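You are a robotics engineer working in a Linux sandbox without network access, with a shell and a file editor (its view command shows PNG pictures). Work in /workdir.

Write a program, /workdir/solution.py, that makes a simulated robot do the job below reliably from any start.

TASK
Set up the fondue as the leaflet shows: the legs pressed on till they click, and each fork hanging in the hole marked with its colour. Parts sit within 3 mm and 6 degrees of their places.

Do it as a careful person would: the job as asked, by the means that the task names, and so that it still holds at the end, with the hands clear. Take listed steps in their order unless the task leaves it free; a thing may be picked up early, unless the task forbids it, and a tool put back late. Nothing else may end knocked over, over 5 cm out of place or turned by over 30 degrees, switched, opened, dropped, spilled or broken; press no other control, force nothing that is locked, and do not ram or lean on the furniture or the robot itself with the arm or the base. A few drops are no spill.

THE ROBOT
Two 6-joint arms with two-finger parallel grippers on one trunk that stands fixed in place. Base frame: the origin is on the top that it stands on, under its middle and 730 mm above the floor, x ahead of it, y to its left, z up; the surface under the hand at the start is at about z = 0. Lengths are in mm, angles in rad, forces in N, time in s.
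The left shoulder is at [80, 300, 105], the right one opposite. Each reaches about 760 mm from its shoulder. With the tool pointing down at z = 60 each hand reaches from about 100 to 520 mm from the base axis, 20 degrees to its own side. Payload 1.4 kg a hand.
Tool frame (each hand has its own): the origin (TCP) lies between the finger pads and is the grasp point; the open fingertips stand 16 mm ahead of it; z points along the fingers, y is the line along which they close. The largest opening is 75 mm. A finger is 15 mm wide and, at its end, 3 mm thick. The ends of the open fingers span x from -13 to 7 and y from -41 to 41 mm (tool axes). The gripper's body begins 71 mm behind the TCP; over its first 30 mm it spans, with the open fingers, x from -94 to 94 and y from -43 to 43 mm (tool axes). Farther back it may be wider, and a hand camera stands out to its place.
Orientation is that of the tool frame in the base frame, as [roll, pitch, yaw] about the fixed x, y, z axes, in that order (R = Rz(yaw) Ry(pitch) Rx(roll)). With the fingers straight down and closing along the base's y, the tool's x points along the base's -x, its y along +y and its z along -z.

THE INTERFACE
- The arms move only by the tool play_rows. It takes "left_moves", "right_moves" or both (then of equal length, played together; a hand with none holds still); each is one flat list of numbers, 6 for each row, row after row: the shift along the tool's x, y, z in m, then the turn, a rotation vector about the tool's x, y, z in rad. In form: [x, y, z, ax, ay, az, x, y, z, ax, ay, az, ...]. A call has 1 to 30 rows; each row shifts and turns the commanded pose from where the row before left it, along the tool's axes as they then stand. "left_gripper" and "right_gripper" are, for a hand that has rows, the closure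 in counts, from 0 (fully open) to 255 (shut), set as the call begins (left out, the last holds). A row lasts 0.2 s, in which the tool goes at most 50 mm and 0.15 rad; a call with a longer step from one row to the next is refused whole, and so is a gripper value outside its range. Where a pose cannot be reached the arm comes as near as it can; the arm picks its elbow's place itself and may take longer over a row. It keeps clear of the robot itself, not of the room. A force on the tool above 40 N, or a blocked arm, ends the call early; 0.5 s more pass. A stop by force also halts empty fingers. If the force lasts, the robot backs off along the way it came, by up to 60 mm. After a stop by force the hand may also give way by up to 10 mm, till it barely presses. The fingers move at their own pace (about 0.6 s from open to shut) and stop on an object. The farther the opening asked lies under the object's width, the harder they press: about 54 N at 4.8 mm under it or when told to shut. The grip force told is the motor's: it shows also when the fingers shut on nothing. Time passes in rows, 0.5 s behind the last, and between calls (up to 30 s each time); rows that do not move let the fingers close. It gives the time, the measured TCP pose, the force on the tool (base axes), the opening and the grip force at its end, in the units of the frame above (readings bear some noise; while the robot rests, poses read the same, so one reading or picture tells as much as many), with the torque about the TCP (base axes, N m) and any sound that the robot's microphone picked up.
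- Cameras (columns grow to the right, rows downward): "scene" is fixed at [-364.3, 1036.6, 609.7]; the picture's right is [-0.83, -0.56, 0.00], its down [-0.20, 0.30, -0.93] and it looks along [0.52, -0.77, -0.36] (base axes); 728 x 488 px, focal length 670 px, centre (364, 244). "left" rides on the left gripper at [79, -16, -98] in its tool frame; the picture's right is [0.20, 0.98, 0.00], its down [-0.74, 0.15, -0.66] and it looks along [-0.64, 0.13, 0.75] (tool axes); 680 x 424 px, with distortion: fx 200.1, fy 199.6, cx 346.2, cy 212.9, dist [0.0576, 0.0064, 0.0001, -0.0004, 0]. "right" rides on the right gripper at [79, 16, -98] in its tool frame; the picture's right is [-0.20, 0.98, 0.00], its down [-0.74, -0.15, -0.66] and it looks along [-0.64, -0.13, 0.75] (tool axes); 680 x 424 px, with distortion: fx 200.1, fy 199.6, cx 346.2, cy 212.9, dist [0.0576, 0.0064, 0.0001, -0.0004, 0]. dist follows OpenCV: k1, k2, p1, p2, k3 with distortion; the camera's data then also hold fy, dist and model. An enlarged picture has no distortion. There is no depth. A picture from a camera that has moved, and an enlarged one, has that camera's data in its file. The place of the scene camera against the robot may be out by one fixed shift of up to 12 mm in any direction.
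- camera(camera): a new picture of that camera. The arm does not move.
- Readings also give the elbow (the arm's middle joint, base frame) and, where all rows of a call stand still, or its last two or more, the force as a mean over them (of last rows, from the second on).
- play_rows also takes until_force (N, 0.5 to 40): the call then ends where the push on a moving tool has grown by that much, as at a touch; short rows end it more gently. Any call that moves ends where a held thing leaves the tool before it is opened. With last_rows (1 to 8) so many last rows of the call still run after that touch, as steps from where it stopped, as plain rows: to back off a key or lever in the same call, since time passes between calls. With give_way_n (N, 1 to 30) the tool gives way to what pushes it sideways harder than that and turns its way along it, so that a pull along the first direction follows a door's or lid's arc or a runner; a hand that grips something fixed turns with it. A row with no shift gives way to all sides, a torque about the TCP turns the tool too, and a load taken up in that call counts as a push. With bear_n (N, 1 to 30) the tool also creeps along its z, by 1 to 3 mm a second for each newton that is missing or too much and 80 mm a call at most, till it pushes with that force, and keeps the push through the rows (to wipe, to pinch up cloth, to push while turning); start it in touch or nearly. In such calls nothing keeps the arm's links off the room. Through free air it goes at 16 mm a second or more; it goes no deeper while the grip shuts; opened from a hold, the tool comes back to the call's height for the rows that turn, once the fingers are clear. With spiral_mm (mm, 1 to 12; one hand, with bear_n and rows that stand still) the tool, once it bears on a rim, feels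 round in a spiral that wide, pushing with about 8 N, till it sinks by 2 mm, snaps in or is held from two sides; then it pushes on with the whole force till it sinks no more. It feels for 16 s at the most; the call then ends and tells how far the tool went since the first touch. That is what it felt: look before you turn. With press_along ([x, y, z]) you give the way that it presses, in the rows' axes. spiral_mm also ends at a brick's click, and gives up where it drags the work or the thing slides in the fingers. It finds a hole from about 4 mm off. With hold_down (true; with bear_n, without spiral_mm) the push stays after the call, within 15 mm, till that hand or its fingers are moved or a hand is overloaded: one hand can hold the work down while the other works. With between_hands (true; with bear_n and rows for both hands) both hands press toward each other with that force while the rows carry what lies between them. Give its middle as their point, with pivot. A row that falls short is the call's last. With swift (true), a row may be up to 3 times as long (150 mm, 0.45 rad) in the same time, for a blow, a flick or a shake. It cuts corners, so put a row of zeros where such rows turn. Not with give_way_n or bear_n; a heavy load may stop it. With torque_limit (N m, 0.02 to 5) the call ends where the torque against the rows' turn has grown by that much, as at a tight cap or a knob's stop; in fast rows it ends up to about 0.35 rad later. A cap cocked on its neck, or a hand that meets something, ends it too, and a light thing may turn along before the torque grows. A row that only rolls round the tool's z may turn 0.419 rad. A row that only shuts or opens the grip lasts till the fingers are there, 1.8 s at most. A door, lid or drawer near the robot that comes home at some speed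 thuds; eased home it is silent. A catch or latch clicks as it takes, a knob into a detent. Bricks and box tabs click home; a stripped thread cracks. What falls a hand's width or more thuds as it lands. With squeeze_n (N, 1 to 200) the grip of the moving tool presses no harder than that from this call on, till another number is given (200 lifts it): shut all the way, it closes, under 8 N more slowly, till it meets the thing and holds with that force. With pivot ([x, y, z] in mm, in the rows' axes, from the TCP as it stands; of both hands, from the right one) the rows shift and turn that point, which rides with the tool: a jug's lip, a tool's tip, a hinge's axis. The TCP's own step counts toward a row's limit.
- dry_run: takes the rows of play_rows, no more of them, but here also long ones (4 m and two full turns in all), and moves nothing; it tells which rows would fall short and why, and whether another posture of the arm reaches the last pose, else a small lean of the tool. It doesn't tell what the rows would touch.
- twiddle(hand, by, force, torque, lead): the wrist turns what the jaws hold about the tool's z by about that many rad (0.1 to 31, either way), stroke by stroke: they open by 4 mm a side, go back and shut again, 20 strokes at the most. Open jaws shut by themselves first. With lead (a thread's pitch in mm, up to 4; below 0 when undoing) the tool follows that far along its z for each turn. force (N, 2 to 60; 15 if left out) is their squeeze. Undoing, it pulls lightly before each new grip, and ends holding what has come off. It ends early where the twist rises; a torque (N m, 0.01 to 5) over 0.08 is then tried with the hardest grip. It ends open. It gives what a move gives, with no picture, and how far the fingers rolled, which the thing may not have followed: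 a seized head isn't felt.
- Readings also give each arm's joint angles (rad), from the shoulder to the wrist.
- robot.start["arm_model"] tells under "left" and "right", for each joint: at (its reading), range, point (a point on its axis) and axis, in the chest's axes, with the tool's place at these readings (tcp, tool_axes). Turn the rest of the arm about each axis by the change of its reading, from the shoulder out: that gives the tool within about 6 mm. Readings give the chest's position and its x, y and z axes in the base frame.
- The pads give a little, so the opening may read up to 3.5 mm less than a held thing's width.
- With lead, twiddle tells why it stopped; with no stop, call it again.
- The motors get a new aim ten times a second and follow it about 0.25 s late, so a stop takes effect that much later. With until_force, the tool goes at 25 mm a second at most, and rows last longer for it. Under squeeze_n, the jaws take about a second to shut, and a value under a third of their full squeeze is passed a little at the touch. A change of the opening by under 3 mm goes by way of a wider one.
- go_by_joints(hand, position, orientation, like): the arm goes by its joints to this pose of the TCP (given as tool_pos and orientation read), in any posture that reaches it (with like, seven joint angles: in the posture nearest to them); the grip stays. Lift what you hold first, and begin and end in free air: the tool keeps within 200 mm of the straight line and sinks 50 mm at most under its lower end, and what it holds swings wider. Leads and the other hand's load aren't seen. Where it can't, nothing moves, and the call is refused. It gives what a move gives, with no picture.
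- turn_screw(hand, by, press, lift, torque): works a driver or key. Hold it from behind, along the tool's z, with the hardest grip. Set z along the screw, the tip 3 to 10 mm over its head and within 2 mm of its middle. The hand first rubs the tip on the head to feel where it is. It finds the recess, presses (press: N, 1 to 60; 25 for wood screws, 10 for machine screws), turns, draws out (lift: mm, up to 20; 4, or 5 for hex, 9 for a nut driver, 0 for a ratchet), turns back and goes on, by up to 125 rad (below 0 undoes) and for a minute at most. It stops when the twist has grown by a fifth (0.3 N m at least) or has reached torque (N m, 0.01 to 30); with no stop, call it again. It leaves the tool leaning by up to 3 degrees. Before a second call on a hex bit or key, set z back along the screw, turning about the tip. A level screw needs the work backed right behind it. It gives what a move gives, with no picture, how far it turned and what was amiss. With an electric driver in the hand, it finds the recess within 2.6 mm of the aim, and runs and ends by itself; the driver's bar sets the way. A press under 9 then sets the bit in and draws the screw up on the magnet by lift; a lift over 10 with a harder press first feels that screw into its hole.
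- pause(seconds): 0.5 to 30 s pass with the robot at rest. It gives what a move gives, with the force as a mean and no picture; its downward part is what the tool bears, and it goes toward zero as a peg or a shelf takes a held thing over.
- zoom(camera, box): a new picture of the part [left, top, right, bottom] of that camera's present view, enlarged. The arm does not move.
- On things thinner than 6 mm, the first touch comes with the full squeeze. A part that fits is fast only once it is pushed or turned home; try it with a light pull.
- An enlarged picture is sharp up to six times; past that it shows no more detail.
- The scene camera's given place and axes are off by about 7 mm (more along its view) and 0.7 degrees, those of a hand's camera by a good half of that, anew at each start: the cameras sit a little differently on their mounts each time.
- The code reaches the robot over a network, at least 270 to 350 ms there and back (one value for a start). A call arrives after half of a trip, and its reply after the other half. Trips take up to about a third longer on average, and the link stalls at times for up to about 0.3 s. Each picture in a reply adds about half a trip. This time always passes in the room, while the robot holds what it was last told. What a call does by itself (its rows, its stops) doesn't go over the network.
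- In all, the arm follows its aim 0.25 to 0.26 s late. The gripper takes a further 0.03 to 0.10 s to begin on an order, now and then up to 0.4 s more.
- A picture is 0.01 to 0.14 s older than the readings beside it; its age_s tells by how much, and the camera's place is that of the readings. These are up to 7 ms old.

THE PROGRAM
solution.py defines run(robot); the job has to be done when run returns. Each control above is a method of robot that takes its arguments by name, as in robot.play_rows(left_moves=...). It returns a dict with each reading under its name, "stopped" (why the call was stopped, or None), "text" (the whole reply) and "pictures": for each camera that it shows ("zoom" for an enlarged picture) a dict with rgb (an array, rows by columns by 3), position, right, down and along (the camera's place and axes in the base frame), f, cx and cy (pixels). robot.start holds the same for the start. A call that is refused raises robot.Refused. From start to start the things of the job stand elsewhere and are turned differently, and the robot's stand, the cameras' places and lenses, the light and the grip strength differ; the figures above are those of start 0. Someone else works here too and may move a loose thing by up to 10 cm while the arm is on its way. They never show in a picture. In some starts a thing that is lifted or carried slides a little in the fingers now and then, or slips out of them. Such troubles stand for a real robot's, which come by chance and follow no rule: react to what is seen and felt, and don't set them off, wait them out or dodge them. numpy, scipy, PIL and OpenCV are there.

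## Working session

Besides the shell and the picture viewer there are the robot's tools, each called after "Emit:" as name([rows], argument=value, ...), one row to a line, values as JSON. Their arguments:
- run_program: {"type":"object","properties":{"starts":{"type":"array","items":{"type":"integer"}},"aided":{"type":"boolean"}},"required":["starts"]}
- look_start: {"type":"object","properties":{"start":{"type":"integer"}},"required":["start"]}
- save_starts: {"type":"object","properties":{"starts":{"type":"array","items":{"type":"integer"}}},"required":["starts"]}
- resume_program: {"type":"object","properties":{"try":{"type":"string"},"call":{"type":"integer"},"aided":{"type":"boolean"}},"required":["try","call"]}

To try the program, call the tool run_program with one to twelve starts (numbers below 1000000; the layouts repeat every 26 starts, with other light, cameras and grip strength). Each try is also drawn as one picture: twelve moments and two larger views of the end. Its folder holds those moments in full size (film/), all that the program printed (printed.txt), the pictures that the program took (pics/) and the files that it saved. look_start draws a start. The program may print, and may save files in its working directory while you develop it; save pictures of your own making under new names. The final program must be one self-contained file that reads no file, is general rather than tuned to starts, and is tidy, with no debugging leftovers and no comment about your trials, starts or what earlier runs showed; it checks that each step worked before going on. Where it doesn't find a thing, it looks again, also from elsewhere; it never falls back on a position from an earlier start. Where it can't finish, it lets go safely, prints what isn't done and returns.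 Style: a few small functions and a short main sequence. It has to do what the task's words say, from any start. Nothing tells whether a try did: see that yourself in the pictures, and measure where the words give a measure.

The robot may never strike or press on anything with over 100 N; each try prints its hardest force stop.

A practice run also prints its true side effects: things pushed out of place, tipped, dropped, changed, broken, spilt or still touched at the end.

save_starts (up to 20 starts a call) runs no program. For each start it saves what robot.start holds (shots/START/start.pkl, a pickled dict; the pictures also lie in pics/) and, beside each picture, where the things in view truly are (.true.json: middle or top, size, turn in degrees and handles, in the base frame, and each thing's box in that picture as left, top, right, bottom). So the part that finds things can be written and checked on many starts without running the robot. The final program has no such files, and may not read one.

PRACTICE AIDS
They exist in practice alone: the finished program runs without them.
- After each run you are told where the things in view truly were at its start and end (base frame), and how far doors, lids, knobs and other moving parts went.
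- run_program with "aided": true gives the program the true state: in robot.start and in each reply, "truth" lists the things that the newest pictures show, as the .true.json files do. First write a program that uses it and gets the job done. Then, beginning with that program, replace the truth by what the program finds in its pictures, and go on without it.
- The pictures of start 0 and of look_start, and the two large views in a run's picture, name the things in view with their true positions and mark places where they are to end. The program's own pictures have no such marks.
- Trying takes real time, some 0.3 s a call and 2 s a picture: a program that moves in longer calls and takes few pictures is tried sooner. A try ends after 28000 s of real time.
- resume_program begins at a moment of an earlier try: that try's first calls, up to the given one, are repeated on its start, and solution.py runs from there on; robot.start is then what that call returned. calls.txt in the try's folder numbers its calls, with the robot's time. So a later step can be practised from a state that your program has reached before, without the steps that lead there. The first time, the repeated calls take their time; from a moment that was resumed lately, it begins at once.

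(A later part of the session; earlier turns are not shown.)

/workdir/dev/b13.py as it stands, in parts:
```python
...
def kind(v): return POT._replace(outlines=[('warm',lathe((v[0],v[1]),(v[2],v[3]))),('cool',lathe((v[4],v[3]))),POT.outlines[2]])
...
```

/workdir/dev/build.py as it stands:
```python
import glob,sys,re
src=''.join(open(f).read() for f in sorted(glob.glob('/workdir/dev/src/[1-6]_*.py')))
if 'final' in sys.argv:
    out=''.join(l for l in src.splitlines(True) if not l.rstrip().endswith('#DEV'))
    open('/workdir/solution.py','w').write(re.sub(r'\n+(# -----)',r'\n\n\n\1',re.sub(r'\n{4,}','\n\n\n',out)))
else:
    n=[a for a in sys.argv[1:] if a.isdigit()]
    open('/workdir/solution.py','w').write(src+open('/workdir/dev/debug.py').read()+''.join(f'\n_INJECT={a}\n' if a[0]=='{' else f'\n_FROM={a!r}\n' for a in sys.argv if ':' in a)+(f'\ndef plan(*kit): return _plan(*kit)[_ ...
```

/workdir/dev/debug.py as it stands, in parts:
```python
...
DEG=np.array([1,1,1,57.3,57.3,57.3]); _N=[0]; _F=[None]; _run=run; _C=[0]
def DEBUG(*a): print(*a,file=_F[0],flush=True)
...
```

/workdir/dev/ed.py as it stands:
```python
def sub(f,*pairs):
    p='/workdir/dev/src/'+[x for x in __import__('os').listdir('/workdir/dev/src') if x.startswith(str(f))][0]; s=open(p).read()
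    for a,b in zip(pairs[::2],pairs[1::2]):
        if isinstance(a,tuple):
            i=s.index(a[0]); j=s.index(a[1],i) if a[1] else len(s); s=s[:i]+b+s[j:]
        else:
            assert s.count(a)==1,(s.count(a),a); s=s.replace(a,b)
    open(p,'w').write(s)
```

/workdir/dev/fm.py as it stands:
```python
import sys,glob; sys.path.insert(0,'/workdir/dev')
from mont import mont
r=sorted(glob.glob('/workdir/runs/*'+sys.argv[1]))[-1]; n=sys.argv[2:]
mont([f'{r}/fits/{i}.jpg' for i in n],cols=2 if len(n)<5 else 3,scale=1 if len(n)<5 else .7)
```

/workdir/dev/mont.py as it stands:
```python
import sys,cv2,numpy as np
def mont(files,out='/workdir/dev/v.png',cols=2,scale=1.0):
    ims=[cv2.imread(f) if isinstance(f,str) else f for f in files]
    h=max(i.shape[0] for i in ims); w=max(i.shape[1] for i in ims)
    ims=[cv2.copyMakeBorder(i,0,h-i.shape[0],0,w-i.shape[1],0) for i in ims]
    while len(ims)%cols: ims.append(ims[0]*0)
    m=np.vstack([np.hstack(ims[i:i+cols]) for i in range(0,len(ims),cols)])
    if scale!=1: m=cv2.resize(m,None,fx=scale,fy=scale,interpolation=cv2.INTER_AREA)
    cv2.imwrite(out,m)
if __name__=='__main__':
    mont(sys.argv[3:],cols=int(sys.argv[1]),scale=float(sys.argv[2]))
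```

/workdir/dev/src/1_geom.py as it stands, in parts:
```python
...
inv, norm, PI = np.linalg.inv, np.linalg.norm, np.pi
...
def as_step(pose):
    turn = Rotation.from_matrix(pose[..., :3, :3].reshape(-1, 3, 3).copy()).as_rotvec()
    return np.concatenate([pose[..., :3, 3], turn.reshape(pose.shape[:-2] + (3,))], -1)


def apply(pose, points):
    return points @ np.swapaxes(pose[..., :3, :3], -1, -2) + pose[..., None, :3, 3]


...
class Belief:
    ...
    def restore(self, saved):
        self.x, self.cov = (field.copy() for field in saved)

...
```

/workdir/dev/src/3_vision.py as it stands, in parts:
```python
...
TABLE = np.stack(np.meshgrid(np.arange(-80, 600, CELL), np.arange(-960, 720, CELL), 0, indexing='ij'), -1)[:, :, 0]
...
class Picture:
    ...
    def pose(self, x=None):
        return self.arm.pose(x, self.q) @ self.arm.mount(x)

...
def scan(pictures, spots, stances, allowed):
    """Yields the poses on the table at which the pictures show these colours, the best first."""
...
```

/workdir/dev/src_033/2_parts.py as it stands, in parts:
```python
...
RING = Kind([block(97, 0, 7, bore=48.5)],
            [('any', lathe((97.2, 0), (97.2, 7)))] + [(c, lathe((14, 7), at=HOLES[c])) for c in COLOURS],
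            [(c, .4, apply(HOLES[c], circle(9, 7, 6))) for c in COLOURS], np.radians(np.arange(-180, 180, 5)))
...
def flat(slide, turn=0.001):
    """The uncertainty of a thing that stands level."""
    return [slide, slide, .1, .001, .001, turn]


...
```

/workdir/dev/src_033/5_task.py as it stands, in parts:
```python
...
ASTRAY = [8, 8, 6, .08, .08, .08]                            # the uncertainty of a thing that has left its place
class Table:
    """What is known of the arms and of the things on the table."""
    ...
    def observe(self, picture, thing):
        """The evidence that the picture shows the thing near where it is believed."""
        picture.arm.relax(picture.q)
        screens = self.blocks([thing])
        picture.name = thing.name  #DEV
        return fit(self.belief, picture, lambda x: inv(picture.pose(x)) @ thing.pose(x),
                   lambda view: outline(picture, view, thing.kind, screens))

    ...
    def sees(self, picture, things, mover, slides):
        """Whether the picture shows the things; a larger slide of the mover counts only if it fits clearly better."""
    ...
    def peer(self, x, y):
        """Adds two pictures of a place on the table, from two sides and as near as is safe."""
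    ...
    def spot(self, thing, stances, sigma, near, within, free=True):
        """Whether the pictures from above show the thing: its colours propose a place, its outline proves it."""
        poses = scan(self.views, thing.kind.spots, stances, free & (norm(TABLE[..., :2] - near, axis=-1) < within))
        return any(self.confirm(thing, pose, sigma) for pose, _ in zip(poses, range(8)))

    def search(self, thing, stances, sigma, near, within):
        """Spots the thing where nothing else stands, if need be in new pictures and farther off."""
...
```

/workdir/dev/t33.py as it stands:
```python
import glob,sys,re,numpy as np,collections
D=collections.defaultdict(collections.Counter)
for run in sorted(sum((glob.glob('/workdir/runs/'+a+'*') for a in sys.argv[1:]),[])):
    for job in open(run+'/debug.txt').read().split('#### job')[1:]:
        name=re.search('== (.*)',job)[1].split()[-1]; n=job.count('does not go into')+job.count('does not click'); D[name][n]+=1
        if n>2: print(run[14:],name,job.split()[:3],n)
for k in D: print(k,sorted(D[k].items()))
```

Emit:
run_program(starts=[196,182,183,184,185,186,189,190,191,192,193,194], aided=true)

```text
start 196: the program ran to its end; ended at 1672 s after 863 calls; force stops 0; side effects: none; picture: runs/035_start196/film.png
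truly, at the start (base frame, mm): fondue board middle [282.0, -491.0, 14.0], turned -87.0 degrees; burner cup middle [98.0, -831.0, 10.0], turned -37.0 degrees; tea light middle [175.0, -825.0, 8.0], turned -127.0 degrees; pot ring middle [370.0, -266.0, 18.0], turned -95.0 degrees; fondue pot middle [357.0, -811.0, 35.0], turned 149.0 degrees; fondue fork middle [310.0, -650.0, 89.0], turned -88.0 degrees; fondue fork middle [222.0, -654.0, 89.0], turned -88.0 degrees; fondue fork middle [353.0, -649.0, 89.0], turned -88.0 degrees; fondue fork middle [266.0, -652.0, 89.0], turned -88.0 degrees; fondue leg middle [195.0, -89.0, 53.0], turned -86.0 degrees; fondue leg middle [241.0, -86.0, 53.0], turned -86.0 degrees; fondue leg middle [287.0, -83.0, 53.0], turned -86.0 degrees; fondue leg middle [333.0, -79.0, 53.0], turned -86.0 degrees; ring rest middle [370.0, -266.0, 7.0], turned -95.0 degrees; lamp slat middle [404.0, 180.0, 71.0], turned 0.0 degrees; lamp slat middle [404.0, 142.0, 71.0], turned 0.0 degrees
truly, at the end (base frame, mm): fondue board middle [282.0, -491.0, 14.0], turned -87.0 degrees; pot ring middle [283.0, -490.0, 90.0], turned -87.0 degrees; fondue pot middle [314.0, -516.0, 114.0], turned -42.0 degrees; fondue fork middle [287.0, -571.0, 96.0], turned -87.0 degrees; fondue fork middle [364.0, -486.0, 96.0], turned -86.0 degrees; fondue fork middle [278.0, -409.0, 96.0], turned -92.0 degrees; fondue fork middle [203.0, -494.0, 96.0], turned -86.0 degrees; fondue leg middle [328.0, -440.0, 57.0], turned -132.0 degrees; fondue leg middle [237.0, -541.0, 57.0], turned -148.0 degrees; fondue leg middle [333.0, -536.0, 57.0], turned -143.0 degrees; fork holder middle [288.0, -651.0, 43.0], turned 2.0 degrees; ring rest middle [370.0, -267.0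, 7.0], turned -95.0 degrees; leaflet middle [599.0, 370.0, 133.0], turned -90.0 degrees; lamp slat middle [404.0, 180.0, 71.0], turned 0.0 degrees; leaflet middle [609.0, -427.0, 133.0], turned -84.0 degrees; lamp slat middle [404.0, 142.0, 71.0], turned 0.0 degrees
leg: it does not go into its seat
ring: it does not go into its seat
ring: it does not go into its seat
pot: the board is not where it was
pot: the board is not where it was
blue fork: it does not go into its seat
The fondue is set up.
real 1909s cpu 176s

start 182: the program ran to its end; ended at 1299 s after 662 calls; force stops 0; side effects: none; picture: runs/035_start182/film.png
truly, at the start (base frame, mm): fondue board middle [270.0, 10.0, 14.0], turned -90.0 degrees; burner cup middle [432.0, -7.0, 10.0], turned 132.0 degrees; tea light middle [227.0, -338.0, 8.0], turned 9.0 degrees; pot ring middle [227.0, 241.0, 18.0], turned -93.0 degrees; fondue pot middle [381.0, -398.0, 35.0], turned -82.0 degrees; fondue fork middle [282.0, -143.0, 89.0], turned -92.0 degrees; fondue fork middle [194.0, -140.0, 89.0], turned -92.0 degrees; fondue fork middle [326.0, -145.0, 89.0], turned -92.0 degrees; fondue fork middle [238.0, -142.0, 89.0], turned -92.0 degrees; fondue leg middle [216.0, 383.0, 53.0], turned -87.0 degrees; fondue leg middle [262.0, 385.0, 53.0], turned -87.0 degrees; fondue leg middle [308.0, 387.0, 53.0], turned -87.0 degrees; fondue leg middle [354.0, 389.0, 53.0], turned -87.0 degrees; peg board middle [285.0, 386.0, 10.0], turned 3.0 degrees; lamp slat middle [404.0, 490.0, 71.0], turned 0.0 degrees; ring rest middle [227.0, 241.0, 7.0], turned -93.0 degrees
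truly, at the end (base frame, mm): fondue board middle [270.0, 10.0, 14.0], turned -90.0 degrees; burner cup middle [269.0, 9.0, 21.0], turned 150.0 degrees; pot ring middle [270.0, 10.0, 90.0], turned -90.0 degrees; fondue pot middle [299.0, -18.0, 114.0], turned -45.0 degrees; fondue fork middle [269.0, -71.0, 96.0], turned -90.0 degrees; fondue fork middle [352.0, 9.0, 96.0], turned -91.0 degrees; fondue fork middle [271.0, 91.0, 96.0], turned -66.0 degrees; fondue fork middle [189.0, 11.0, 96.0], turned -91.0 degrees; fondue leg middle [222.0, 58.0, 57.0], turned -143.0 degrees; fondue leg middle [222.0, -38.0, 57.0], turned -172.0 degrees; fondue leg middle [318.0, -38.0, 57.0], turned -157.0 degrees; light bulb middle [245.0, 505.0, 43.0], turned -90.0 degrees; lamp slat middle [404.0, 490.0, 71.0], turned 0.0 degrees; lamp slat middle [404.0, 528.0, 71.0], turned 0.0 degrees; lamp slat middle [404.0, 566.0, 71.0], turned 0.0 degrees; bulb block middle [245.0, 505.0, 11.0], turned -90.0 degrees
The fondue is set up.
real 1444s cpu 135s

start 183: the program ran to its end; ended at 1364 s after 704 calls; force stops 0; side effects: none; picture: runs/035_start183/film.png
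truly, at the start (base frame, mm): fondue board middle [295.0, 105.0, 14.0], turned -91.0 degrees; burner cup middle [26.0, -124.0, 10.0], turned -97.0 degrees; tea light middle [348.0, -249.0, 8.0], turned 155.0 degrees; pot ring middle [348.0, 336.0, 18.0], turned -95.0 degrees; fondue pot middle [509.0, -251.0, 35.0], turned -40.0 degrees; fondue fork middle [206.0, -67.0, 89.0], turned -98.0 degrees; fondue fork middle [119.0, -55.0, 89.0], turned -98.0 degrees; fondue fork middle [250.0, -72.0, 89.0], turned -98.0 degrees; fondue fork middle [163.0, -61.0, 89.0], turned -98.0 degrees; fondue leg middle [155.0, 484.0, 53.0], turned -85.0 degrees; fondue leg middle [201.0, 487.0, 53.0], turned -85.0 degrees; fondue leg middle [247.0, 491.0, 53.0], turned -85.0 degrees; fondue leg middle [293.0, 495.0, 53.0], turned -85.0 degrees; ring rest middle [348.0, 336.0, 7.0], turned -95.0 degrees; sample sign middle [390.0, -495.0, 20.0], turned -90.0 degrees; leaflet middle [607.0, 133.0, 133.0], turned -95.0 degrees
truly, at the end (base frame, mm): fondue board middle [295.0, 105.0, 14.0], turned -91.0 degrees; pot ring middle [296.0, 105.0, 90.0], turned -91.0 degrees; fondue pot middle [325.0, 78.0, 114.0], turned -45.0 degrees; fondue fork middle [295.0, 24.0, 96.0], turned -92.0 degrees; fondue fork middle [377.0, 104.0, 96.0], turned -88.0 degrees; fondue fork middle [297.0, 186.0, 96.0], turned -90.0 degrees; fondue fork middle [216.0, 106.0, 96.0], turned -90.0 degrees; fondue leg middle [248.0, 153.0, 57.0], turned -137.0 degrees; fondue leg middle [247.0, 57.0, 57.0], turned -135.0 degrees; fondue leg middle [343.0, 56.0, 57.0], turned -130.0 degrees; light bulb middle [245.0, 605.0, 43.0], turned -90.0 degrees; peg board middle [224.0, 489.0, 10.0], turned 5.0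 degrees; lamp slat middle [404.0, 590.0, 71.0], turned 0.0 degrees; long trivet bar middle [170.0, -485.0, 9.0], turned 0.0 degrees; sample sign middle [390.0, -495.0, 20.0], turned -90.0 degrees; medium trivet bar middle [170.0, -440.0, 9.0], turned 0.0 degrees
leg: it does not go into its seat
pot: the pot is not where it was
The fondue is set up.
real 1513s cpu 146s

start 184: the program ran to its end; ended at 1426 s after 715 calls; force stops 0; side effects: none; picture: runs/035_start184/film.png
truly, at the start (base frame, mm): fondue board middle [263.0, 61.0, 14.0], turned -89.0 degrees; burner cup middle [414.0, -1.0, 10.0], turned 27.0 degrees; tea light middle [129.0, -239.0, 8.0], turned -79.0 degrees; pot ring middle [297.0, 282.0, 18.0], turned -93.0 degrees; fondue pot middle [362.0, -289.0, 35.0], turned 130.0 degrees; fondue fork middle [329.0, -111.0, 89.0], turned -88.0 degrees; fondue fork middle [241.0, -115.0, 89.0], turned -88.0 degrees; fondue fork middle [373.0, -110.0, 89.0], turned -88.0 degrees; fondue fork middle [285.0, -113.0, 89.0], turned -88.0 degrees; fondue leg middle [145.0, 429.0, 53.0], turned -85.0 degrees; fondue leg middle [191.0, 433.0, 53.0], turned -85.0 degrees; fondue leg middle [236.0, 437.0, 53.0], turned -85.0 degrees; fondue leg middle [282.0, 441.0, 53.0], turned -85.0 degrees; ring rest middle [297.0, 282.0, 7.0], turned -93.0 degrees; fork holder middle [307.0, -112.0, 43.0], turned 2.0 degrees; lamp slat middle [404.0, 540.0, 71.0], turned 0.0 degrees
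truly, at the end (base frame, mm): fondue board middle [263.0, 61.0, 14.0], turned -89.0 degrees; burner cup middle [262.0, 60.0, 21.0], turned 5.0 degrees; pot ring middle [263.0, 61.0, 90.0], turned -90.0 degrees; fondue pot middle [292.0, 36.0, 114.0], turned -43.0 degrees; fondue fork middle [263.0, -19.0, 96.0], turned -92.0 degrees; fondue fork middle [344.0, 61.0, 96.0], turned -90.0 degrees; fondue fork middle [263.0, 143.0, 96.0], turned -71.0 degrees; fondue fork middle [181.0, 61.0, 96.0], turned -91.0 degrees; fondue leg middle [215.0, 12.0, 57.0], turned -149.0 degrees; fondue leg middle [311.0, 13.0, 57.0], turned -152.0 degrees; light bulb middle [245.0, 555.0, 43.0], turned -90.0 degrees; lamp slat middle [404.0, 540.0, 71.0], turned 0.0 degrees; lamp slat middle [404.0, 578.0, 71.0], turned 0.0 degrees; bulb block middle [245.0, 555.0, 11.0], turned -90.0 degrees; peg board middle [214.0, 435.0, 10.0], turned 5.0 degrees; medium trivet bar middle [170.0, -490.0, 9.0], turned 0.0 degrees
green fork: something is in the way
green fork: it does not go into its seat
The fondue is set up.
real 1556s cpu 143s

start 185: the program ran to its end; ended at 1511 s after 808 calls; force stops 0; side effects: none; picture: runs/035_start185/film.png
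truly, at the start (base frame, mm): fondue board middle [277.0, 97.0, 14.0], turned -90.0 degrees; burner cup middle [34.0, -124.0, 10.0], turned 99.0 degrees; tea light middle [144.0, -230.0, 8.0], turned 124.0 degrees; pot ring middle [248.0, 325.0, 18.0], turned -88.0 degrees; fondue pot middle [354.0, -194.0, 35.0], turned -1.0 degrees; fondue fork middle [319.0, -52.0, 89.0], turned -89.0 degrees; fondue fork middle [231.0, -54.0, 89.0], turned -89.0 degrees; fondue fork middle [363.0, -51.0, 89.0], turned -89.0 degrees; fondue fork middle [275.0, -53.0, 89.0], turned -89.0 degrees; fondue leg middle [116.0, 480.0, 53.0], turned -88.0 degrees; fondue leg middle [162.0, 482.0, 53.0], turned -88.0 degrees; fondue leg middle [208.0, 484.0, 53.0], turned -88.0 degrees; fondue leg middle [254.0, 485.0, 53.0], turned -88.0 degrees; ring rest middle [248.0, 325.0, 7.0], turned -88.0 degrees; sample sign middle [390.0, -495.0, 20.0], turned -90.0 degrees; fork holder middle [297.0, -52.0, 43.0], turned 1.0 degrees
truly, at the end (base frame, mm): fondue board middle [277.0, 97.0, 14.0], turned -90.0 degrees; pot ring middle [277.0, 97.0, 90.0], turned -91.0 degrees; fondue pot middle [307.0, 70.0, 114.0], turned -45.0 degrees; fondue fork middle [276.0, 16.0, 96.0], turned -89.0 degrees; fondue fork middle [358.0, 96.0, 96.0], turned -89.0 degrees; fondue fork middle [278.0, 178.0, 96.0], turned -90.0 degrees; fondue fork middle [196.0, 98.0, 96.0], turned -91.0 degrees; fondue leg middle [229.0, 50.0, 57.0], turned -144.0 degrees; fondue leg middle [325.0, 49.0, 57.0], turned -121.0 degrees; light bulb middle [245.0, 605.0, 43.0], turned -90.0 degrees; lamp slat middle [404.0, 590.0, 71.0], turned 0.0 degrees; peg board middle [184.0, 483.0, 10.0], turned 2.0 degrees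; lamp slat middle [404.0, 628.0, 71.0], turned 0.0 degrees; bulb block middle [245.0, 605.0, 11.0], turned -90.0 degrees; sample sign middle [390.0, -495.0, 20.0], turned -90.0 degrees; long trivet bar middle [170.0, -485.0, 9.0], turned 0.0 degrees
leg: it does not go into its seat
leg: it does not go into its seat
leg: it does not go into its seat
leg: it does not go into its seat
The fondue is set up.
real 1705s cpu 162s

start 186: the program ran to its end; ended at 1471 s after 748 calls; force stops 0; side effects: none; picture: runs/035_start186/film.png
truly, at the start (base frame, mm): fondue board middle [270.0, 110.0, 14.0], turned -90.0 degrees; burner cup middle [133.0, -150.0, 10.0], turned -104.0 degrees; tea light middle [297.0, -188.0, 8.0], turned 138.0 degrees; pot ring middle [262.0, 334.0, 18.0], turned -83.0 degrees; fondue pot middle [430.0, -227.0, 35.0], turned 99.0 degrees; fondue fork middle [312.0, -40.0, 89.0], turned -90.0 degrees; fondue fork middle [224.0, -40.0, 89.0], turned -90.0 degrees; fondue fork middle [356.0, -40.0, 89.0], turned -90.0 degrees; fondue fork middle [268.0, -40.0, 89.0], turned -90.0 degrees; fondue leg middle [225.0, 522.0, 53.0], turned -98.0 degrees; fondue leg middle [271.0, 516.0, 53.0], turned -98.0 degrees; fondue leg middle [316.0, 510.0, 53.0], turned -98.0 degrees; fondue leg middle [362.0, 504.0, 53.0], turned -98.0 degrees; ring rest middle [262.0, 334.0, 7.0], turned -83.0 degrees; leaflet middle [588.0, 181.0, 133.0], turned -103.0 degrees; sample sign middle [390.0, -495.0, 20.0], turned -90.0 degrees
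truly, at the end (base frame, mm): fondue board middle [269.0, 111.0, 14.0], turned -91.0 degrees; pot ring middle [270.0, 111.0, 90.0], turned -91.0 degrees; fondue pot middle [298.0, 83.0, 114.0], turned -46.0 degrees; fondue fork middle [268.0, 30.0, 96.0], turned -90.0 degrees; fondue fork middle [351.0, 109.0, 96.0], turned -91.0 degrees; fondue fork middle [271.0, 191.0, 96.0], turned -92.0 degrees; fondue leg middle [318.0, 158.0, 57.0], turned -128.0 degrees; fondue leg middle [222.0, 159.0, 57.0], turned -137.0 degrees; fondue leg middle [220.0, 63.0, 57.0], turned -145.0 degrees; fondue leg middle [317.0, 62.0, 57.0], turned -159.0 degrees; light bulb middle [245.0, 605.0, 43.0], turned -90.0 degrees; peg board middle [293.0, 513.0, 10.0], turned -8.0 degrees; lamp slat middle [404.0, 590.0, 71.0], turned 0.0 degrees; long trivet bar middle [170.0, -485.0, 9.0], turned 0.0 degrees; sample sign middle [390.0, -495.0, 20.0], turned -90.0 degrees; medium trivet bar middle [170.0, -530.0, 9.0], turned 0.0 degrees
The fondue is set up.
real 1598s cpu 151s

start 189: the program ran to its end; ended at 1287 s after 682 calls; force stops 0; side effects: none; picture: runs/035_start189/film.png
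truly, at the start (base frame, mm): fondue board middle [254.0, 106.0, 14.0], turned -83.0 degrees; burner cup middle [44.0, -170.0, 10.0], turned -73.0 degrees; tea light middle [183.0, -153.0, 8.0], turned -40.0 degrees; pot ring middle [270.0, 341.0, 18.0], turned -86.0 degrees; fondue pot middle [385.0, -276.0, 35.0], turned -7.0 degrees; fondue fork middle [353.0, -72.0, 89.0], turned -91.0 degrees; fondue fork middle [265.0, -70.0, 89.0], turned -91.0 degrees; fondue fork middle [397.0, -72.0, 89.0], turned -91.0 degrees; fondue fork middle [309.0, -71.0, 89.0], turned -91.0 degrees; fondue leg middle [231.0, 502.0, 53.0], turned -90.0 degrees; fondue leg middle [277.0, 502.0, 53.0], turned -90.0 degrees; fondue leg middle [323.0, 502.0, 53.0], turned -90.0 degrees; fondue leg middle [369.0, 502.0, 53.0], turned -90.0 degrees; leaflet middle [552.0, 226.0, 133.0], turned -91.0 degrees; ring rest middle [270.0, 341.0, 7.0], turned -86.0 degrees; sample sign middle [390.0, -495.0, 20.0], turned -90.0 degrees
truly, at the end (base frame, mm): fondue board middle [254.0, 106.0, 14.0], turned -83.0 degrees; pot ring middle [254.0, 106.0, 90.0], turned -83.0 degrees; fondue pot middle [287.0, 84.0, 114.0], turned -38.0 degrees; fondue fork middle [264.0, 26.0, 96.0], turned -80.0 degrees; fondue fork middle [335.0, 116.0, 96.0], turned -84.0 degrees; fondue fork middle [245.0, 187.0, 96.0], turned -84.0 degrees; fondue fork middle [174.0, 97.0, 96.0], turned -85.0 degrees; fondue leg middle [296.0, 159.0, 57.0], turned -124.0 degrees; fondue leg middle [201.0, 148.0, 57.0], turned -139.0 degrees; fondue leg middle [212.0, 53.0, 57.0], turned -152.0 degrees; fondue leg middle [308.0, 64.0, 57.0], turned -144.0 degrees; light bulb middle [245.0, 605.0, 43.0], turned -90.0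 degrees; peg board middle [300.0, 502.0, 10.0], turned 0.0 degrees; lamp slat middle [404.0, 590.0, 71.0], turned 0.0 degrees; sample sign middle [390.0, -495.0, 20.0], turned -90.0 degrees; long trivet bar middle [170.0, -485.0, 9.0], turned 0.0 degrees
tea light: it is not where it was
The fondue is set up.
real 1444s cpu 137s

start 190: the program ran to its end; ended at 1419 s after 735 calls; force stops 0; side effects: none; picture: runs/035_start190/film.png
truly, at the start (base frame, mm): fondue board middle [270.0, 110.0, 14.0], turned -90.0 degrees; burner cup middle [230.0, -128.0, 10.0], turned -72.0 degrees; tea light middle [110.0, -110.0, 8.0], turned -22.0 degrees; pot ring middle [315.0, 331.0, 18.0], turned -86.0 degrees; fondue pot middle [379.0, -247.0, 35.0], turned 0.0 degrees; fondue fork middle [300.0, -44.0, 89.0], turned -93.0 degrees; fondue fork middle [212.0, -38.0, 89.0], turned -93.0 degrees; fondue fork middle [344.0, -46.0, 89.0], turned -93.0 degrees; fondue fork middle [256.0, -41.0, 89.0], turned -93.0 degrees; fondue leg middle [237.0, 515.0, 53.0], turned -88.0 degrees; fondue leg middle [283.0, 517.0, 53.0], turned -88.0 degrees; fondue leg middle [329.0, 519.0, 53.0], turned -88.0 degrees; fondue leg middle [375.0, 521.0, 53.0], turned -88.0 degrees; ring rest middle [315.0, 331.0, 7.0], turned -86.0 degrees; sample sign middle [390.0, -495.0, 20.0], turned -90.0 degrees; peg board middle [306.0, 518.0, 10.0], turned 2.0 degrees
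truly, at the end (base frame, mm): fondue board middle [270.0, 110.0, 14.0], turned -90.0 degrees; pot ring middle [270.0, 111.0, 90.0], turned -91.0 degrees; fondue pot middle [299.0, 84.0, 114.0], turned -45.0 degrees; fondue fork middle [269.0, 30.0, 96.0], turned -88.0 degrees; fondue fork middle [351.0, 111.0, 96.0], turned -90.0 degrees; fondue fork middle [271.0, 192.0, 96.0], turned -90.0 degrees; fondue fork middle [189.0, 112.0, 96.0], turned -90.0 degrees; fondue leg middle [222.0, 159.0, 57.0], turned -140.0 degrees; fondue leg middle [222.0, 62.0, 57.0], turned -120.0 degrees; fondue leg middle [318.0, 62.0, 57.0], turned -151.0 degrees; light bulb middle [245.0, 605.0, 43.0], turned -90.0 degrees; peg board middle [306.0, 518.0, 10.0], turned 2.0 degrees; lamp slat middle [404.0, 590.0, 71.0], turned 0.0 degrees; sample sign middle [390.0, -495.0, 20.0], turned -90.0 degrees; long trivet bar middle [170.0, -485.0, 9.0], turned 0.0 degrees; lamp slat middle [404.0, 628.0, 71.0], turned 0.0 degrees
leg: it does not go into its seat
leg: it does not go into its seat
red fork: it does not go into its seat
The fondue is set up.
real 1629s cpu 158s

start 191: the program ran to its end; ended at 1397 s after 718 calls; force stops 0; side effects: none; picture: runs/035_start191/film.png
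truly, at the start (base frame, mm): fondue board middle [259.0, 60.0, 14.0], turned -87.0 degrees; burner cup middle [-12.0, -89.0, 10.0], turned -17.0 degrees; tea light middle [456.0, -109.0, 8.0], turned -20.0 degrees; pot ring middle [240.0, 280.0, 18.0], turned -90.0 degrees; fondue pot middle [373.0, -293.0, 35.0], turned 100.0 degrees; fondue fork middle [297.0, -101.0, 89.0], turned -92.0 degrees; fondue fork middle [209.0, -98.0, 89.0], turned -92.0 degrees; fondue fork middle [341.0, -103.0, 89.0], turned -92.0 degrees; fondue fork middle [253.0, -100.0, 89.0], turned -92.0 degrees; fondue leg middle [145.0, 457.0, 53.0], turned -92.0 degrees; fondue leg middle [191.0, 455.0, 53.0], turned -92.0 degrees; fondue leg middle [237.0, 453.0, 53.0], turned -92.0 degrees; fondue leg middle [283.0, 452.0, 53.0], turned -92.0 degrees; ring rest middle [240.0, 280.0, 7.0], turned -90.0 degrees; fork holder middle [275.0, -100.0, 43.0], turned -2.0 degrees; lamp slat middle [404.0, 540.0, 71.0], turned 0.0 degrees
truly, at the end (base frame, mm): fondue board middle [259.0, 60.0, 14.0], turned -87.0 degrees; pot ring middle [259.0, 60.0, 90.0], turned -87.0 degrees; fondue pot middle [290.0, 35.0, 114.0], turned -41.0 degrees; fondue fork middle [264.0, -20.0, 96.0], turned -87.0 degrees; fondue fork middle [340.0, 65.0, 96.0], turned -123.0 degrees; fondue fork middle [256.0, 142.0, 96.0], turned -90.0 degrees; fondue fork middle [179.0, 56.0, 96.0], turned -88.0 degrees; fondue leg middle [213.0, 10.0, 57.0], turned -156.0 degrees; fondue leg middle [309.0, 15.0, 57.0], turned -147.0 degrees; light bulb middle [245.0, 555.0, 43.0], turned -90.0 degrees; lamp slat middle [404.0, 540.0, 71.0], turned 0.0 degrees; lamp slat middle [404.0, 578.0, 71.0], turned 0.0 degrees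; bulb block middle [245.0, 555.0, 11.0], turned -90.0 degrees; peg board middle [213.0, 454.0, 10.0], turned -2.0 degrees; lamp slat middle [404.0, 616.0, 71.0], turned 0.0 degrees; medium trivet bar middle [170.0, -490.0, 9.0], turned 0.0 degrees
yellow fork: it does not go into its seat
The fondue is set up.
real 1611s cpu 148s

start 192: the program ran to its end; ended at 1310 s after 675 calls; force stops 0; side effects: none; picture: runs/035_start192/film.png
truly, at the start (base frame, mm): fondue board middle [270.0, 110.0, 14.0], turned -90.0 degrees; burner cup middle [134.0, -38.0, 10.0], turned -68.0 degrees; tea light middle [285.0, -328.0, 8.0], turned -152.0 degrees; pot ring middle [243.0, 339.0, 18.0], turned -86.0 degrees; fondue pot middle [338.0, -163.0, 35.0], turned 169.0 degrees; fondue fork middle [312.0, -40.0, 89.0], turned -90.0 degrees; fondue fork middle [224.0, -40.0, 89.0], turned -90.0 degrees; fondue fork middle [356.0, -40.0, 89.0], turned -90.0 degrees; fondue fork middle [268.0, -40.0, 89.0], turned -90.0 degrees; fondue leg middle [136.0, 510.0, 53.0], turned -91.0 degrees; fondue leg middle [182.0, 509.0, 53.0], turned -91.0 degrees; fondue leg middle [228.0, 508.0, 53.0], turned -91.0 degrees; fondue leg middle [274.0, 506.0, 53.0], turned -91.0 degrees; leaflet middle [566.0, 198.0, 133.0], turned -109.0 degrees; ring rest middle [243.0, 339.0, 7.0], turned -86.0 degrees; sample sign middle [390.0, -495.0, 20.0], turned -90.0 degrees
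truly, at the end (base frame, mm): fondue board middle [270.0, 110.0, 14.0], turned -90.0 degrees; pot ring middle [270.0, 111.0, 90.0], turned -90.0 degrees; fondue pot middle [300.0, 85.0, 114.0], turned -43.0 degrees; fondue fork middle [270.0, 31.0, 96.0], turned -90.0 degrees; fondue fork middle [352.0, 111.0, 96.0], turned -91.0 degrees; fondue fork middle [271.0, 192.0, 96.0], turned -89.0 degrees; fondue fork middle [190.0, 111.0, 96.0], turned -91.0 degrees; fondue leg middle [222.0, 158.0, 57.0], turned -145.0 degrees; fondue leg middle [222.0, 62.0, 57.0], turned -145.0 degrees; fondue leg middle [318.0, 62.0, 57.0], turned -131.0 degrees; light bulb middle [245.0, 605.0, 43.0], turned -90.0 degrees; lamp slat middle [404.0, 590.0, 71.0], turned 0.0 degrees; sample sign middle [390.0, -495.0, 20.0], turned -90.0 degrees; long trivet bar middle [170.0, -485.0, 9.0], turned 0.0 degrees; peg board middle [205.0, 508.0, 10.0], turned -1.0 degrees; medium trivet bar middle [170.0, -440.0, 9.0], turned 0.0 degrees
The fondue is set up.
real 1485s cpu 139s

start 193: the program ran to its end; ended at 1210 s after 646 calls; force stops 0; side effects: none; picture: runs/035_start193/film.png
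truly, at the start (base frame, mm): fondue board middle [244.0, 114.0, 14.0], turned -92.0 degrees; burner cup middle [101.0, -69.0, 10.0], turned -167.0 degrees; tea light middle [255.0, -304.0, 8.0], turned 104.0 degrees; pot ring middle [295.0, 339.0, 18.0], turned -96.0 degrees; fondue pot middle [369.0, -165.0, 35.0], turned 0.0 degrees; fondue fork middle [297.0, -46.0, 89.0], turned -91.0 degrees; fondue fork middle [209.0, -45.0, 89.0], turned -91.0 degrees; fondue fork middle [341.0, -47.0, 89.0], turned -91.0 degrees; fondue fork middle [253.0, -46.0, 89.0], turned -91.0 degrees; fondue leg middle [248.0, 506.0, 53.0], turned -97.0 degrees; fondue leg middle [293.0, 501.0, 53.0], turned -97.0 degrees; fondue leg middle [339.0, 495.0, 53.0], turned -97.0 degrees; fondue leg middle [385.0, 490.0, 53.0], turned -97.0 degrees; light bulb middle [245.0, 605.0, 43.0], turned -90.0 degrees; bulb block middle [245.0, 605.0, 11.0], turned -90.0 degrees; locking plate middle [235.0, 725.0, 9.0], turned -90.0 degrees
truly, at the end (base frame, mm): fondue board middle [244.0, 115.0, 14.0], turned -92.0 degrees; burner cup middle [243.0, 114.0, 21.0], turned -129.0 degrees; pot ring middle [244.0, 115.0, 90.0], turned -92.0 degrees; fondue pot middle [273.0, 87.0, 114.0], turned -47.0 degrees; fondue fork middle [241.0, 34.0, 96.0], turned -91.0 degrees; fondue fork middle [326.0, 111.0, 96.0], turned -92.0 degrees; fondue fork middle [247.0, 196.0, 96.0], turned -89.0 degrees; fondue fork middle [163.0, 118.0, 96.0], turned -114.0 degrees; fondue leg middle [293.0, 161.0, 57.0], turned -137.0 degrees; fondue leg middle [197.0, 164.0, 57.0], turned -138.0 degrees; fondue leg middle [194.0, 68.0, 57.0], turned -153.0 degrees; fondue leg middle [290.0, 65.0, 57.0], turned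 -160.0 degrees; light bulb middle [245.0, 605.0, 43.0], turned -90.0 degrees; peg board middle [316.0, 498.0, 10.0], turned -7.0 degrees; lamp slat middle [404.0, 590.0, 71.0], turned 0.0 degrees; sample sign middle [390.0, -495.0, 20.0], turned -90.0 degrees
The fondue is set up.
real 1415s cpu 136s

start 194: the program ran to its end; ended at 1343 s after 669 calls; force stops 0; side effects: none; picture: runs/035_start194/film.png
truly, at the start (base frame, mm): fondue board middle [257.0, 114.0, 14.0], turned -89.0 degrees; burner cup middle [318.0, -305.0, 10.0], turned -37.0 degrees; tea light middle [8.0, -130.0, 8.0], turned 89.0 degrees; pot ring middle [244.0, 329.0, 18.0], turned -91.0 degrees; fondue pot middle [327.0, -170.0, 35.0], turned 4.0 degrees; fondue fork middle [306.0, -48.0, 89.0], turned -88.0 degrees; fondue fork middle [218.0, -51.0, 89.0], turned -88.0 degrees; fondue fork middle [350.0, -47.0, 89.0], turned -88.0 degrees; fondue fork middle [262.0, -49.0, 89.0], turned -88.0 degrees; fondue leg middle [140.0, 499.0, 53.0], turned -93.0 degrees; fondue leg middle [186.0, 497.0, 53.0], turned -93.0 degrees; fondue leg middle [232.0, 494.0, 53.0], turned -93.0 degrees; fondue leg middle [278.0, 492.0, 53.0], turned -93.0 degrees; ring rest middle [244.0, 329.0, 7.0], turned -91.0 degrees; sample sign middle [390.0, -495.0, 20.0], turned -90.0 degrees; leaflet middle [623.0, 172.0, 133.0], turned -90.0 degrees
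truly, at the end (base frame, mm): fondue board middle [256.0, 114.0, 14.0], turned -89.0 degrees; pot ring middle [256.0, 113.0, 90.0], turned -90.0 degrees; fondue pot middle [286.0, 87.0, 114.0], turned -44.0 degrees; fondue fork middle [257.0, 33.0, 96.0], turned -88.0 degrees; fondue fork middle [337.0, 113.0, 96.0], turned -91.0 degrees; fondue fork middle [257.0, 194.0, 96.0], turned -92.0 degrees; fondue fork middle [175.0, 113.0, 96.0], turned -88.0 degrees; fondue leg middle [209.0, 65.0, 57.0], turned -151.0 degrees; fondue leg middle [305.0, 66.0, 57.0], turned -149.0 degrees; light bulb middle [245.0, 605.0, 43.0], turned -90.0 degrees; lamp slat middle [404.0, 590.0, 71.0], turned 0.0 degrees; sample sign middle [390.0, -495.0, 20.0], turned -90.0 degrees; peg board middle [209.0, 495.0, 10.0], turned -3.0 degrees; long trivet bar middle [170.0, -485.0, 9.0], turned 0.0 degrees; medium trivet bar middle [170.0, -440.0, 9.0], turned 0.0 degrees; medium trivet bar middle [170.0, -530.0, 9.0], turned 0.0 degrees
The fondue is set up.
real 1454s cpu 134s
```

```bash
cd /workdir/dev; awk '/#### job 6/{f=1} /#### job 8/{f=0} f' ../runs/035_start196/debug.txt | grep -E "grip|TROUBLE|hover|down to|check|BAD|sees board|spot" | cut -c1-130 | head -70; python3 t33.py 035 | tail -8
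```

```text
 grip right (6, 41) cost 1.64 h12
   fit 446 c400 ring BAD n267 s0.91 u76 [ 4.4 -5.4 -0.4 -0.5 -0.  -5.7 -0.1] 2.5px/mm
   fit 447 c400 ring BAD n266 s0.84 u60 [ 4.3 -5.2 -0.2 -0.4  0.1 -5.7 -0.1] 2.5px/mm
  sees board [84, 72] 
 hover [-1.6  0.4 21.7 -0.4  0.7 -0.5]
  sees board [88, 77] 
 hover [-0.3  0.9 14.5  0.   0.2  0. ]
  sees board [86, 75] 
 hover [ 0.3 -0.9 14.7 -0.3  0.2 -0.2]
  sees board [88, 77] 
 hover [ 0.3  0.4 14.3 -0.1  0.3 -0.2]
  sees board [89, 77] 
 hover [-0.2  0.1 14.1 -0.1  0.1 -0. ]
 down to 6 [ 1.5 -1.6 11.2 -1.  -0.6 -0.1] F [-0.7  1.7 -0.7]
TROUBLE it does not go into its seat
  sees board [82, 71] 
 hover [-0.2  0.9 23.5  0.1  0.3  0.1]
  sees board [89, 77] 
 hover [-0.   0.7 15.5 -0.1  0.1  0.2]
  sees board [83, 72] 
 hover [ 0.4 -0.4 15.5 -0.2  0.   0. ]
  sees board [86, 74] 
 hover [-0.1  0.8 14.1 -0.1 -0.  -0.2]
  sees board [87, 75] 
 hover [-0.2  0.1 14.8  0.2  0.2  0.2]
 down to 6 [ 2.6 -1.8 11.7 -0.9 -0.6  0.1] F [ 2.6 -3.5  3. ]
TROUBLE it does not go into its seat
  sees board [80, 70] 
 hover [ 0.4  0.2 24.4 -0.1  0.1  0.2]
  sees board [88, 76] 
 hover [-0.6  0.5 14.5  0.2  0.   0.1]
  sees board [87, 76] 
 hover [-0.  -0.  14.6 -0.1  0.  -0.1]
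  sees board [88, 75] 
 hover [-0.3  0.7 14.5 -0.1  0.1  0.1]
  sees board [86, 75] 
 hover [ 0.1 -1.  15.3 -0.2 -0.  -0.2]
 down to 6 [-0.2  2.2  5.4  0.5 -0.2 -0.2] F [-2.1  1.6 -4.9]
 down to 0 [-0.8  1.1  1.9  0.3 -0.4 -0.2] F [ 1.8 -1.4 -1.1]
  sees board [116, 101] 
 check True [ 0.2  1.5  0.6 -0.8  0.1 -0.4]
 grip right (10, 17) cost 16.34 h66
   fit 645 c493 pot BAD n231 s0.79 u33 [ 3.5 -2.4 -1.3  0.3 -0.3 -0.9  0.7] 3.1px/mm
  sees board [44, 38] 
 hover [-0.3  2.6 25.2 -0.2  0.2  0.9]
  sees board [45, 40] 
 hover [-0.1  0.1 20.2  1.6  2.9  5.9]
  sees board [53, 46] 
 hover [ 0.5  1.5 17.2 -0.  -0.   0.1]
  sees board [52, 45] 
 hover [ 0.5  0.7 17.9 -0.1  0.1  0.1]
  sees board [47, 40] 
 hover [-0.6 -1.8 18.1  0.1 -0.   0.3]
 down to 9 [-0.2  0.7  7.5  0.1  0.  -0. ] F [-0.6  0.6 -3.2]
 down to 0 [-0.3 -0.3  1.2  0.3 -0.  -0.4] F [-1.   1.7 -1.7]
  sees board [0, 0] 
 check False [ 0.  0.  0. -0. -0. -0.]
spot board [ 292.  -488.    -0.1] -28 ++
spot pot [ 276.  -484.    79.5] -128 ++
 grip right (8, 11) cost 1.90 h66
   fit 700 c566 ring BAD n226 s0.18 u3 [ 3.6  1.9  0.3 -0.3  1.1 -1.5 -0. ] 2.7px/mm
   fit 703 c566 ring BAD n227 s0.19 u1 [ 3.6  1.9  0.3 -0.2  1.  -2.7  0. ] 2.7px/mm
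  sees board [-26, -24] 
TROUBLE the board is not where it was
spot board [ 284.  -496.    -0.1] 5 ++
   fit 708 c582 pot BAD n327 s0.17 u0 [0. 0. 0. 0. 0. 0. 0.] 3.4px/mm
   fit 711 c583 ring BAD n219 s0.07 u0 [0. 0. 0. 0. 0. 0. 0.] 2.7px/mm
   fit 713 c583 ring BAD n219 s0.07 u0 [0. 0. 0. 0. 0. 0. 0.] 2.7px/mm
  sees board [-45, -40] 
TROUBLE the board is not where it was
035_start185 leg ['3', 'call', '203'] 4
cup [(0, 12)]
light [(0, 12)]
leg [(0, 43), (1, 4), (4, 1)]
ring [(0, 11), (2, 1)]
pot [(0, 12)]
fork [(0, 44), (1, 4)]
```

```bash
cd /workdir/dev; awk '/fit 703 /{f=1} /#### job 8/{f=0} f' ../runs/035_start196/debug.txt | grep -v -E "settle|route" | cut -c1-130 | head -42; python3 fm.py 035_start196 700 710 711 718; grep "#### job [67]" ../runs/035_start196/debug.txt
```

```text
   fit 703 c566 ring BAD n227 s0.19 u1 [ 3.6  1.9  0.3 -0.2  1.  -2.7  0. ] 2.7px/mm
   fit 704 c566 tea light OK n38 s0.74 u0 [ 2.3 -1.5 -0.   0.1  0.1 -0.4 -0. ] 1.9px/mm
  sees board [-26, -24] 
TROUBLE the board is not where it was
== pot
candidate [ 284 -496    0] 0.48
spot board [ 284.  -496.    -0.1] 5 ++
   fit 705 c576 pot OK n325 s0.83 u1 [ 0.4  0.3  0.5  0.2 -0.4  0.5  0.2] 3.2px/mm
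   fit 706 c576 pot OK n325 s0.83 u0 [ 0.4  0.3  0.5  0.2 -0.4  0.5  0.2] 3.2px/mm
   fit 707 c576 pot OK n325 s0.83 u0 [ 0.4  0.4  0.5  0.2 -0.4  0.5  0.2] 3.2px/mm
  sees pot [156, 136, 104] 
   fit 708 c582 pot BAD n327 s0.17 u0 [0. 0. 0. 0. 0. 0. 0.] 3.4px/mm
   fit 709 c582 pot OK n328 s0.65 u13 [-0.9  1.4 -2.   1.   0.7  0.5  0.1] 3.4px/mm
   fit 710 c582 pot OK n327 s0.79 u0 [-1.5  2.  -1.8  1.7  1.2  1.6  0.2] 3.4px/mm
  sees pot [-58, 86, 96] SLID
   fit 711 c583 ring BAD n219 s0.07 u0 [0. 0. 0. 0. 0. 0. 0.] 2.7px/mm
   fit 712 c583 tea light OK n34 s0.91 u9 [-5.1  1.8  2.2  0.1 -0.8  0.3  0. ] 1.9px/mm
   fit 713 c583 ring BAD n219 s0.07 u0 [0. 0. 0. 0. 0. 0. 0.] 2.7px/mm
   fit 714 c583 tea light OK n33 s0.85 u2 [-5.6  0.9  1.  -0.1 -0.7 -0.   0.2] 1.9px/mm
  sees board [-45, -40] 
TROUBLE the board is not where it was
== pot
candidate [ 296 -492    0] 0.3
spot board [ 296.  -492.    -6.1] 5 +
   fit 715 c593 pot OK n327 s0.80 u0 [-0.3  0.2 -0.1  0.3  0.2  0.1  0.2] 3.1px/mm
   fit 716 c593 pot OK n327 s0.80 u0 [-0.3  0.2 -0.1  0.3  0.2  0.1  0.2] 3.1px/mm
   fit 717 c593 pot OK n327 s0.80 u0 [-0.3  0.2 -0.1  0.3  0.2  0.1  0.1] 3.1px/mm
  sees pot [149, 130, 98] 
   fit 718 c599 pot OK n327 s0.41 u1 [-0.1  0.  -0.1 -0.   0.2  1.1 -0.2] 3.4px/mm
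   fit 719 c599 pot BAD n328 s0.77 u36 [ 0.4  2.8 -1.2  2.  -0.4  0.9  0.3] 3.4px/mm
   fit 720 c599 pot OK n328 s0.88 u0 [ 0.3  3.4 -0.9  2.7 -0.2  0.9  0.1] 3.4px/mm
  sees pot [21, -99, 116] SLID
   fit 721 c600 ring OK n222 s0.90 u12 [-0.9  0.6 -0.6  2.  -0.8 -1.4 -0.1] 2.7px/mm
   fit 722 c600 cup BAD n13 s0.00 u0 [0. 0. 0. 0. 0. 0. 0.] 1.9px/mm
   fit 723 c600 tea light OK n34 s0.97 u4 [-1.  -1.1 -0.4  0.  -0.2 -0.2 -0.2] 2.0px/mm
   fit 724 c600 ring OK n222 s0.90 u11 [-0.9  0.6 -0.6  2.  -0.8 -1.4 -0.1] 2.7px/mm
   fit 725 c600 cup OK n13 s0.62 u2 [ 0.2 -0.9  0.3 -0.1 -0.   0.1  0.1] 1.9px/mm
   fit 726 c600 tea light OK n35 s0.94 u3 [-0.9 -0.5 -0.4  0.  -0.2 -0.1 -0.2] 2.0px/mm
  sees board [97, 91] 
   fit 727 c600 ring OK n149 s0.92 u1 [ 0.  -0.   0.1  0.  -0.   0.  -0.1] 2.8px/mm
 hover [ 1.8  2.8 25.8  0.4 -0.5  2.4]
   fit 728 c605 pot OK n328 s0.89 u0 [ 0.   0.   0.  -0.  -0.  -0.1  0.1] 3.3px/mm
#### job 6 call 380 t 698.2
#### job 7 call 471 t 861.7
```

View /workdir/dev/v.png

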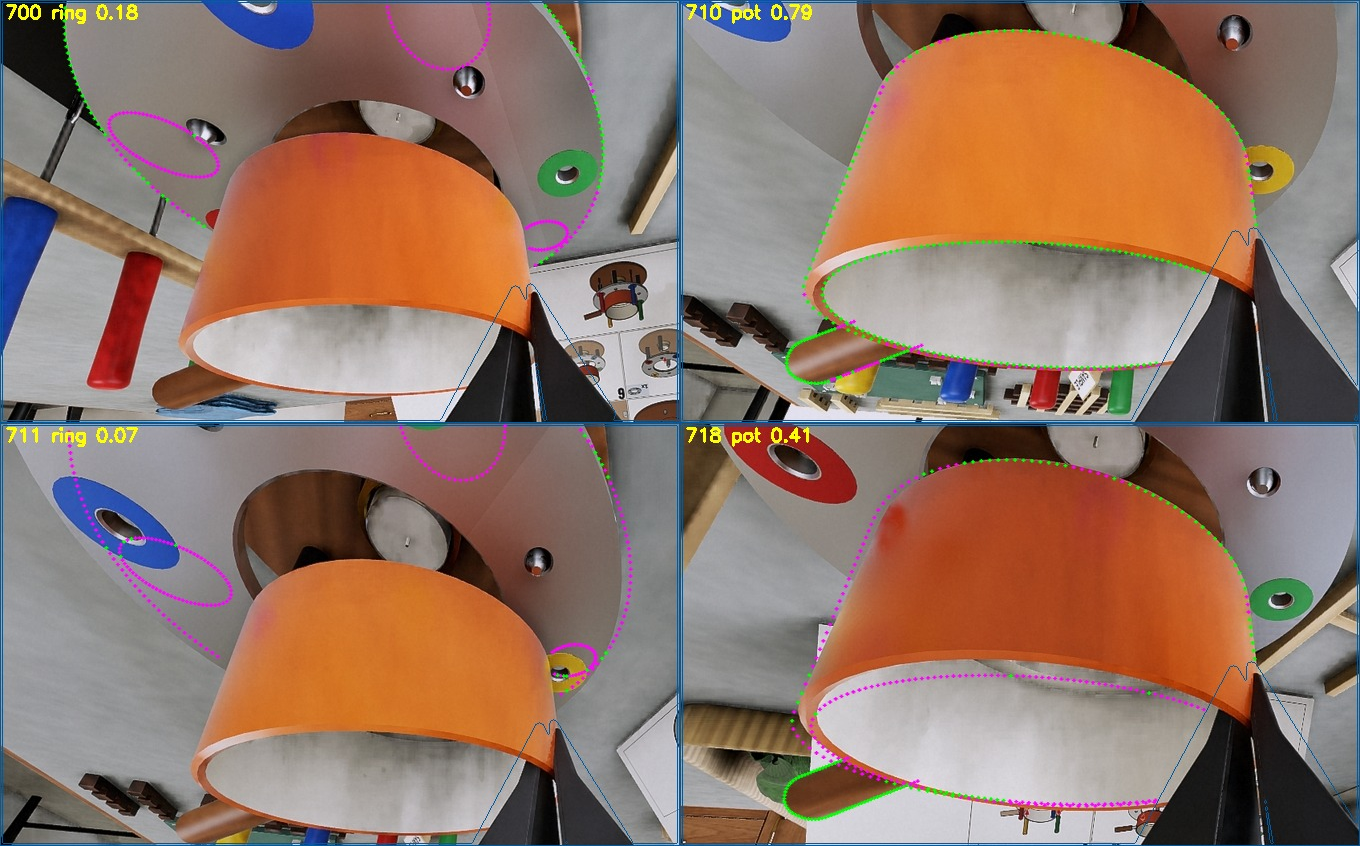

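```bash
cd /workdir/dev; cp -r src src_035; cat > e.py <<'E'
from ed import sub
sub(5,'''    def confirm(self, thing, pose, sigma):''','''    def face(self, thing):
        """What shows of a thing from above: the ring, once that covers it."""
        covers = (part for part in self.things if part.carrier is thing and part.kind is RING and not part.lost)
        return next(covers, thing)

    def confirm(self, thing, pose, sigma):''',
'self.observe(view, thing) for view in views]','self.observe(view, self.face(thing)) for view in views]',
'''        poses = scan(self.views, thing.kind.spots, stances, free & (norm(TABLE[..., :2] - near, axis=-1) < within))
''','''        face = self.face(thing)
        spots = [(name, weight, at if face is thing else apply(face.base, at)) for name, weight, at in face.kind.spots]
        poses = scan(self.views, spots, stances, free & (norm(TABLE[..., :2] - near, axis=-1) < within))
''',
'''        self.views = []
        self.peer(*near)''','''        self.views, sigma = [], flat(8, .08) if thing is self.board else ASTRAY
        self.peer(*near)''',
'self.spot(thing, stances, ASTRAY, pose','self.spot(thing, stances, sigma, pose',
'self.search(thing, stances, ASTRAY, near','self.search(thing, stances, sigma, near',
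'''    def sees(self, picture, things, mover, slides):
        """Whether the picture shows the things; a larger slide of the mover counts only if it fits clearly better."""''',
'''    def weigh(self, picture, things, mover, slides):
        """The evidence that the picture shows the things; a larger slide of the mover has to fit clearly better."""''',
'''            self.belief.restore(best)
        return evidence > 0''','''            self.belief.restore(best)
        return evidence''')
sub(6,'if not table.sees(picture, [arm.held], arm.held, slides):','if table.weigh(picture, [arm.held], arm.held, slides) <= 0:',
'''    table.board.lost = not table.sees(picture, [job.carrier, *parts], table.board, slides)
    return not table.board.lost''','''    evidence = table.weigh(picture, [job.carrier, *parts], table.board, slides)
    table.board.lost = evidence < 0
    return evidence > 0''')
sub(3,"'dim': (-.1, -.1, -.1),    # weights of R, G, B","'dim': (-.1, -.1, -.1),    # weights of RGB")
E
python3 e.py; cat >> debug.py <<'E'
_install2=install
def install(table,job):
    if -1 in _INJECT and table.done>0: table.board.lost=True; DEBUG('INJECT lost board',as_step(table.board.pose())*DEG)
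    return _install2(table,job)
_fa=Table.find_again
def _fa2(t,thing,*g):
    _fa(t,thing,*g); DEBUG('refound',thing.name,as_step(thing.pose())*DEG)
Table.find_again=_fa2
E
python3 build.py "{-1:1}"
```

```text
(no output)
```

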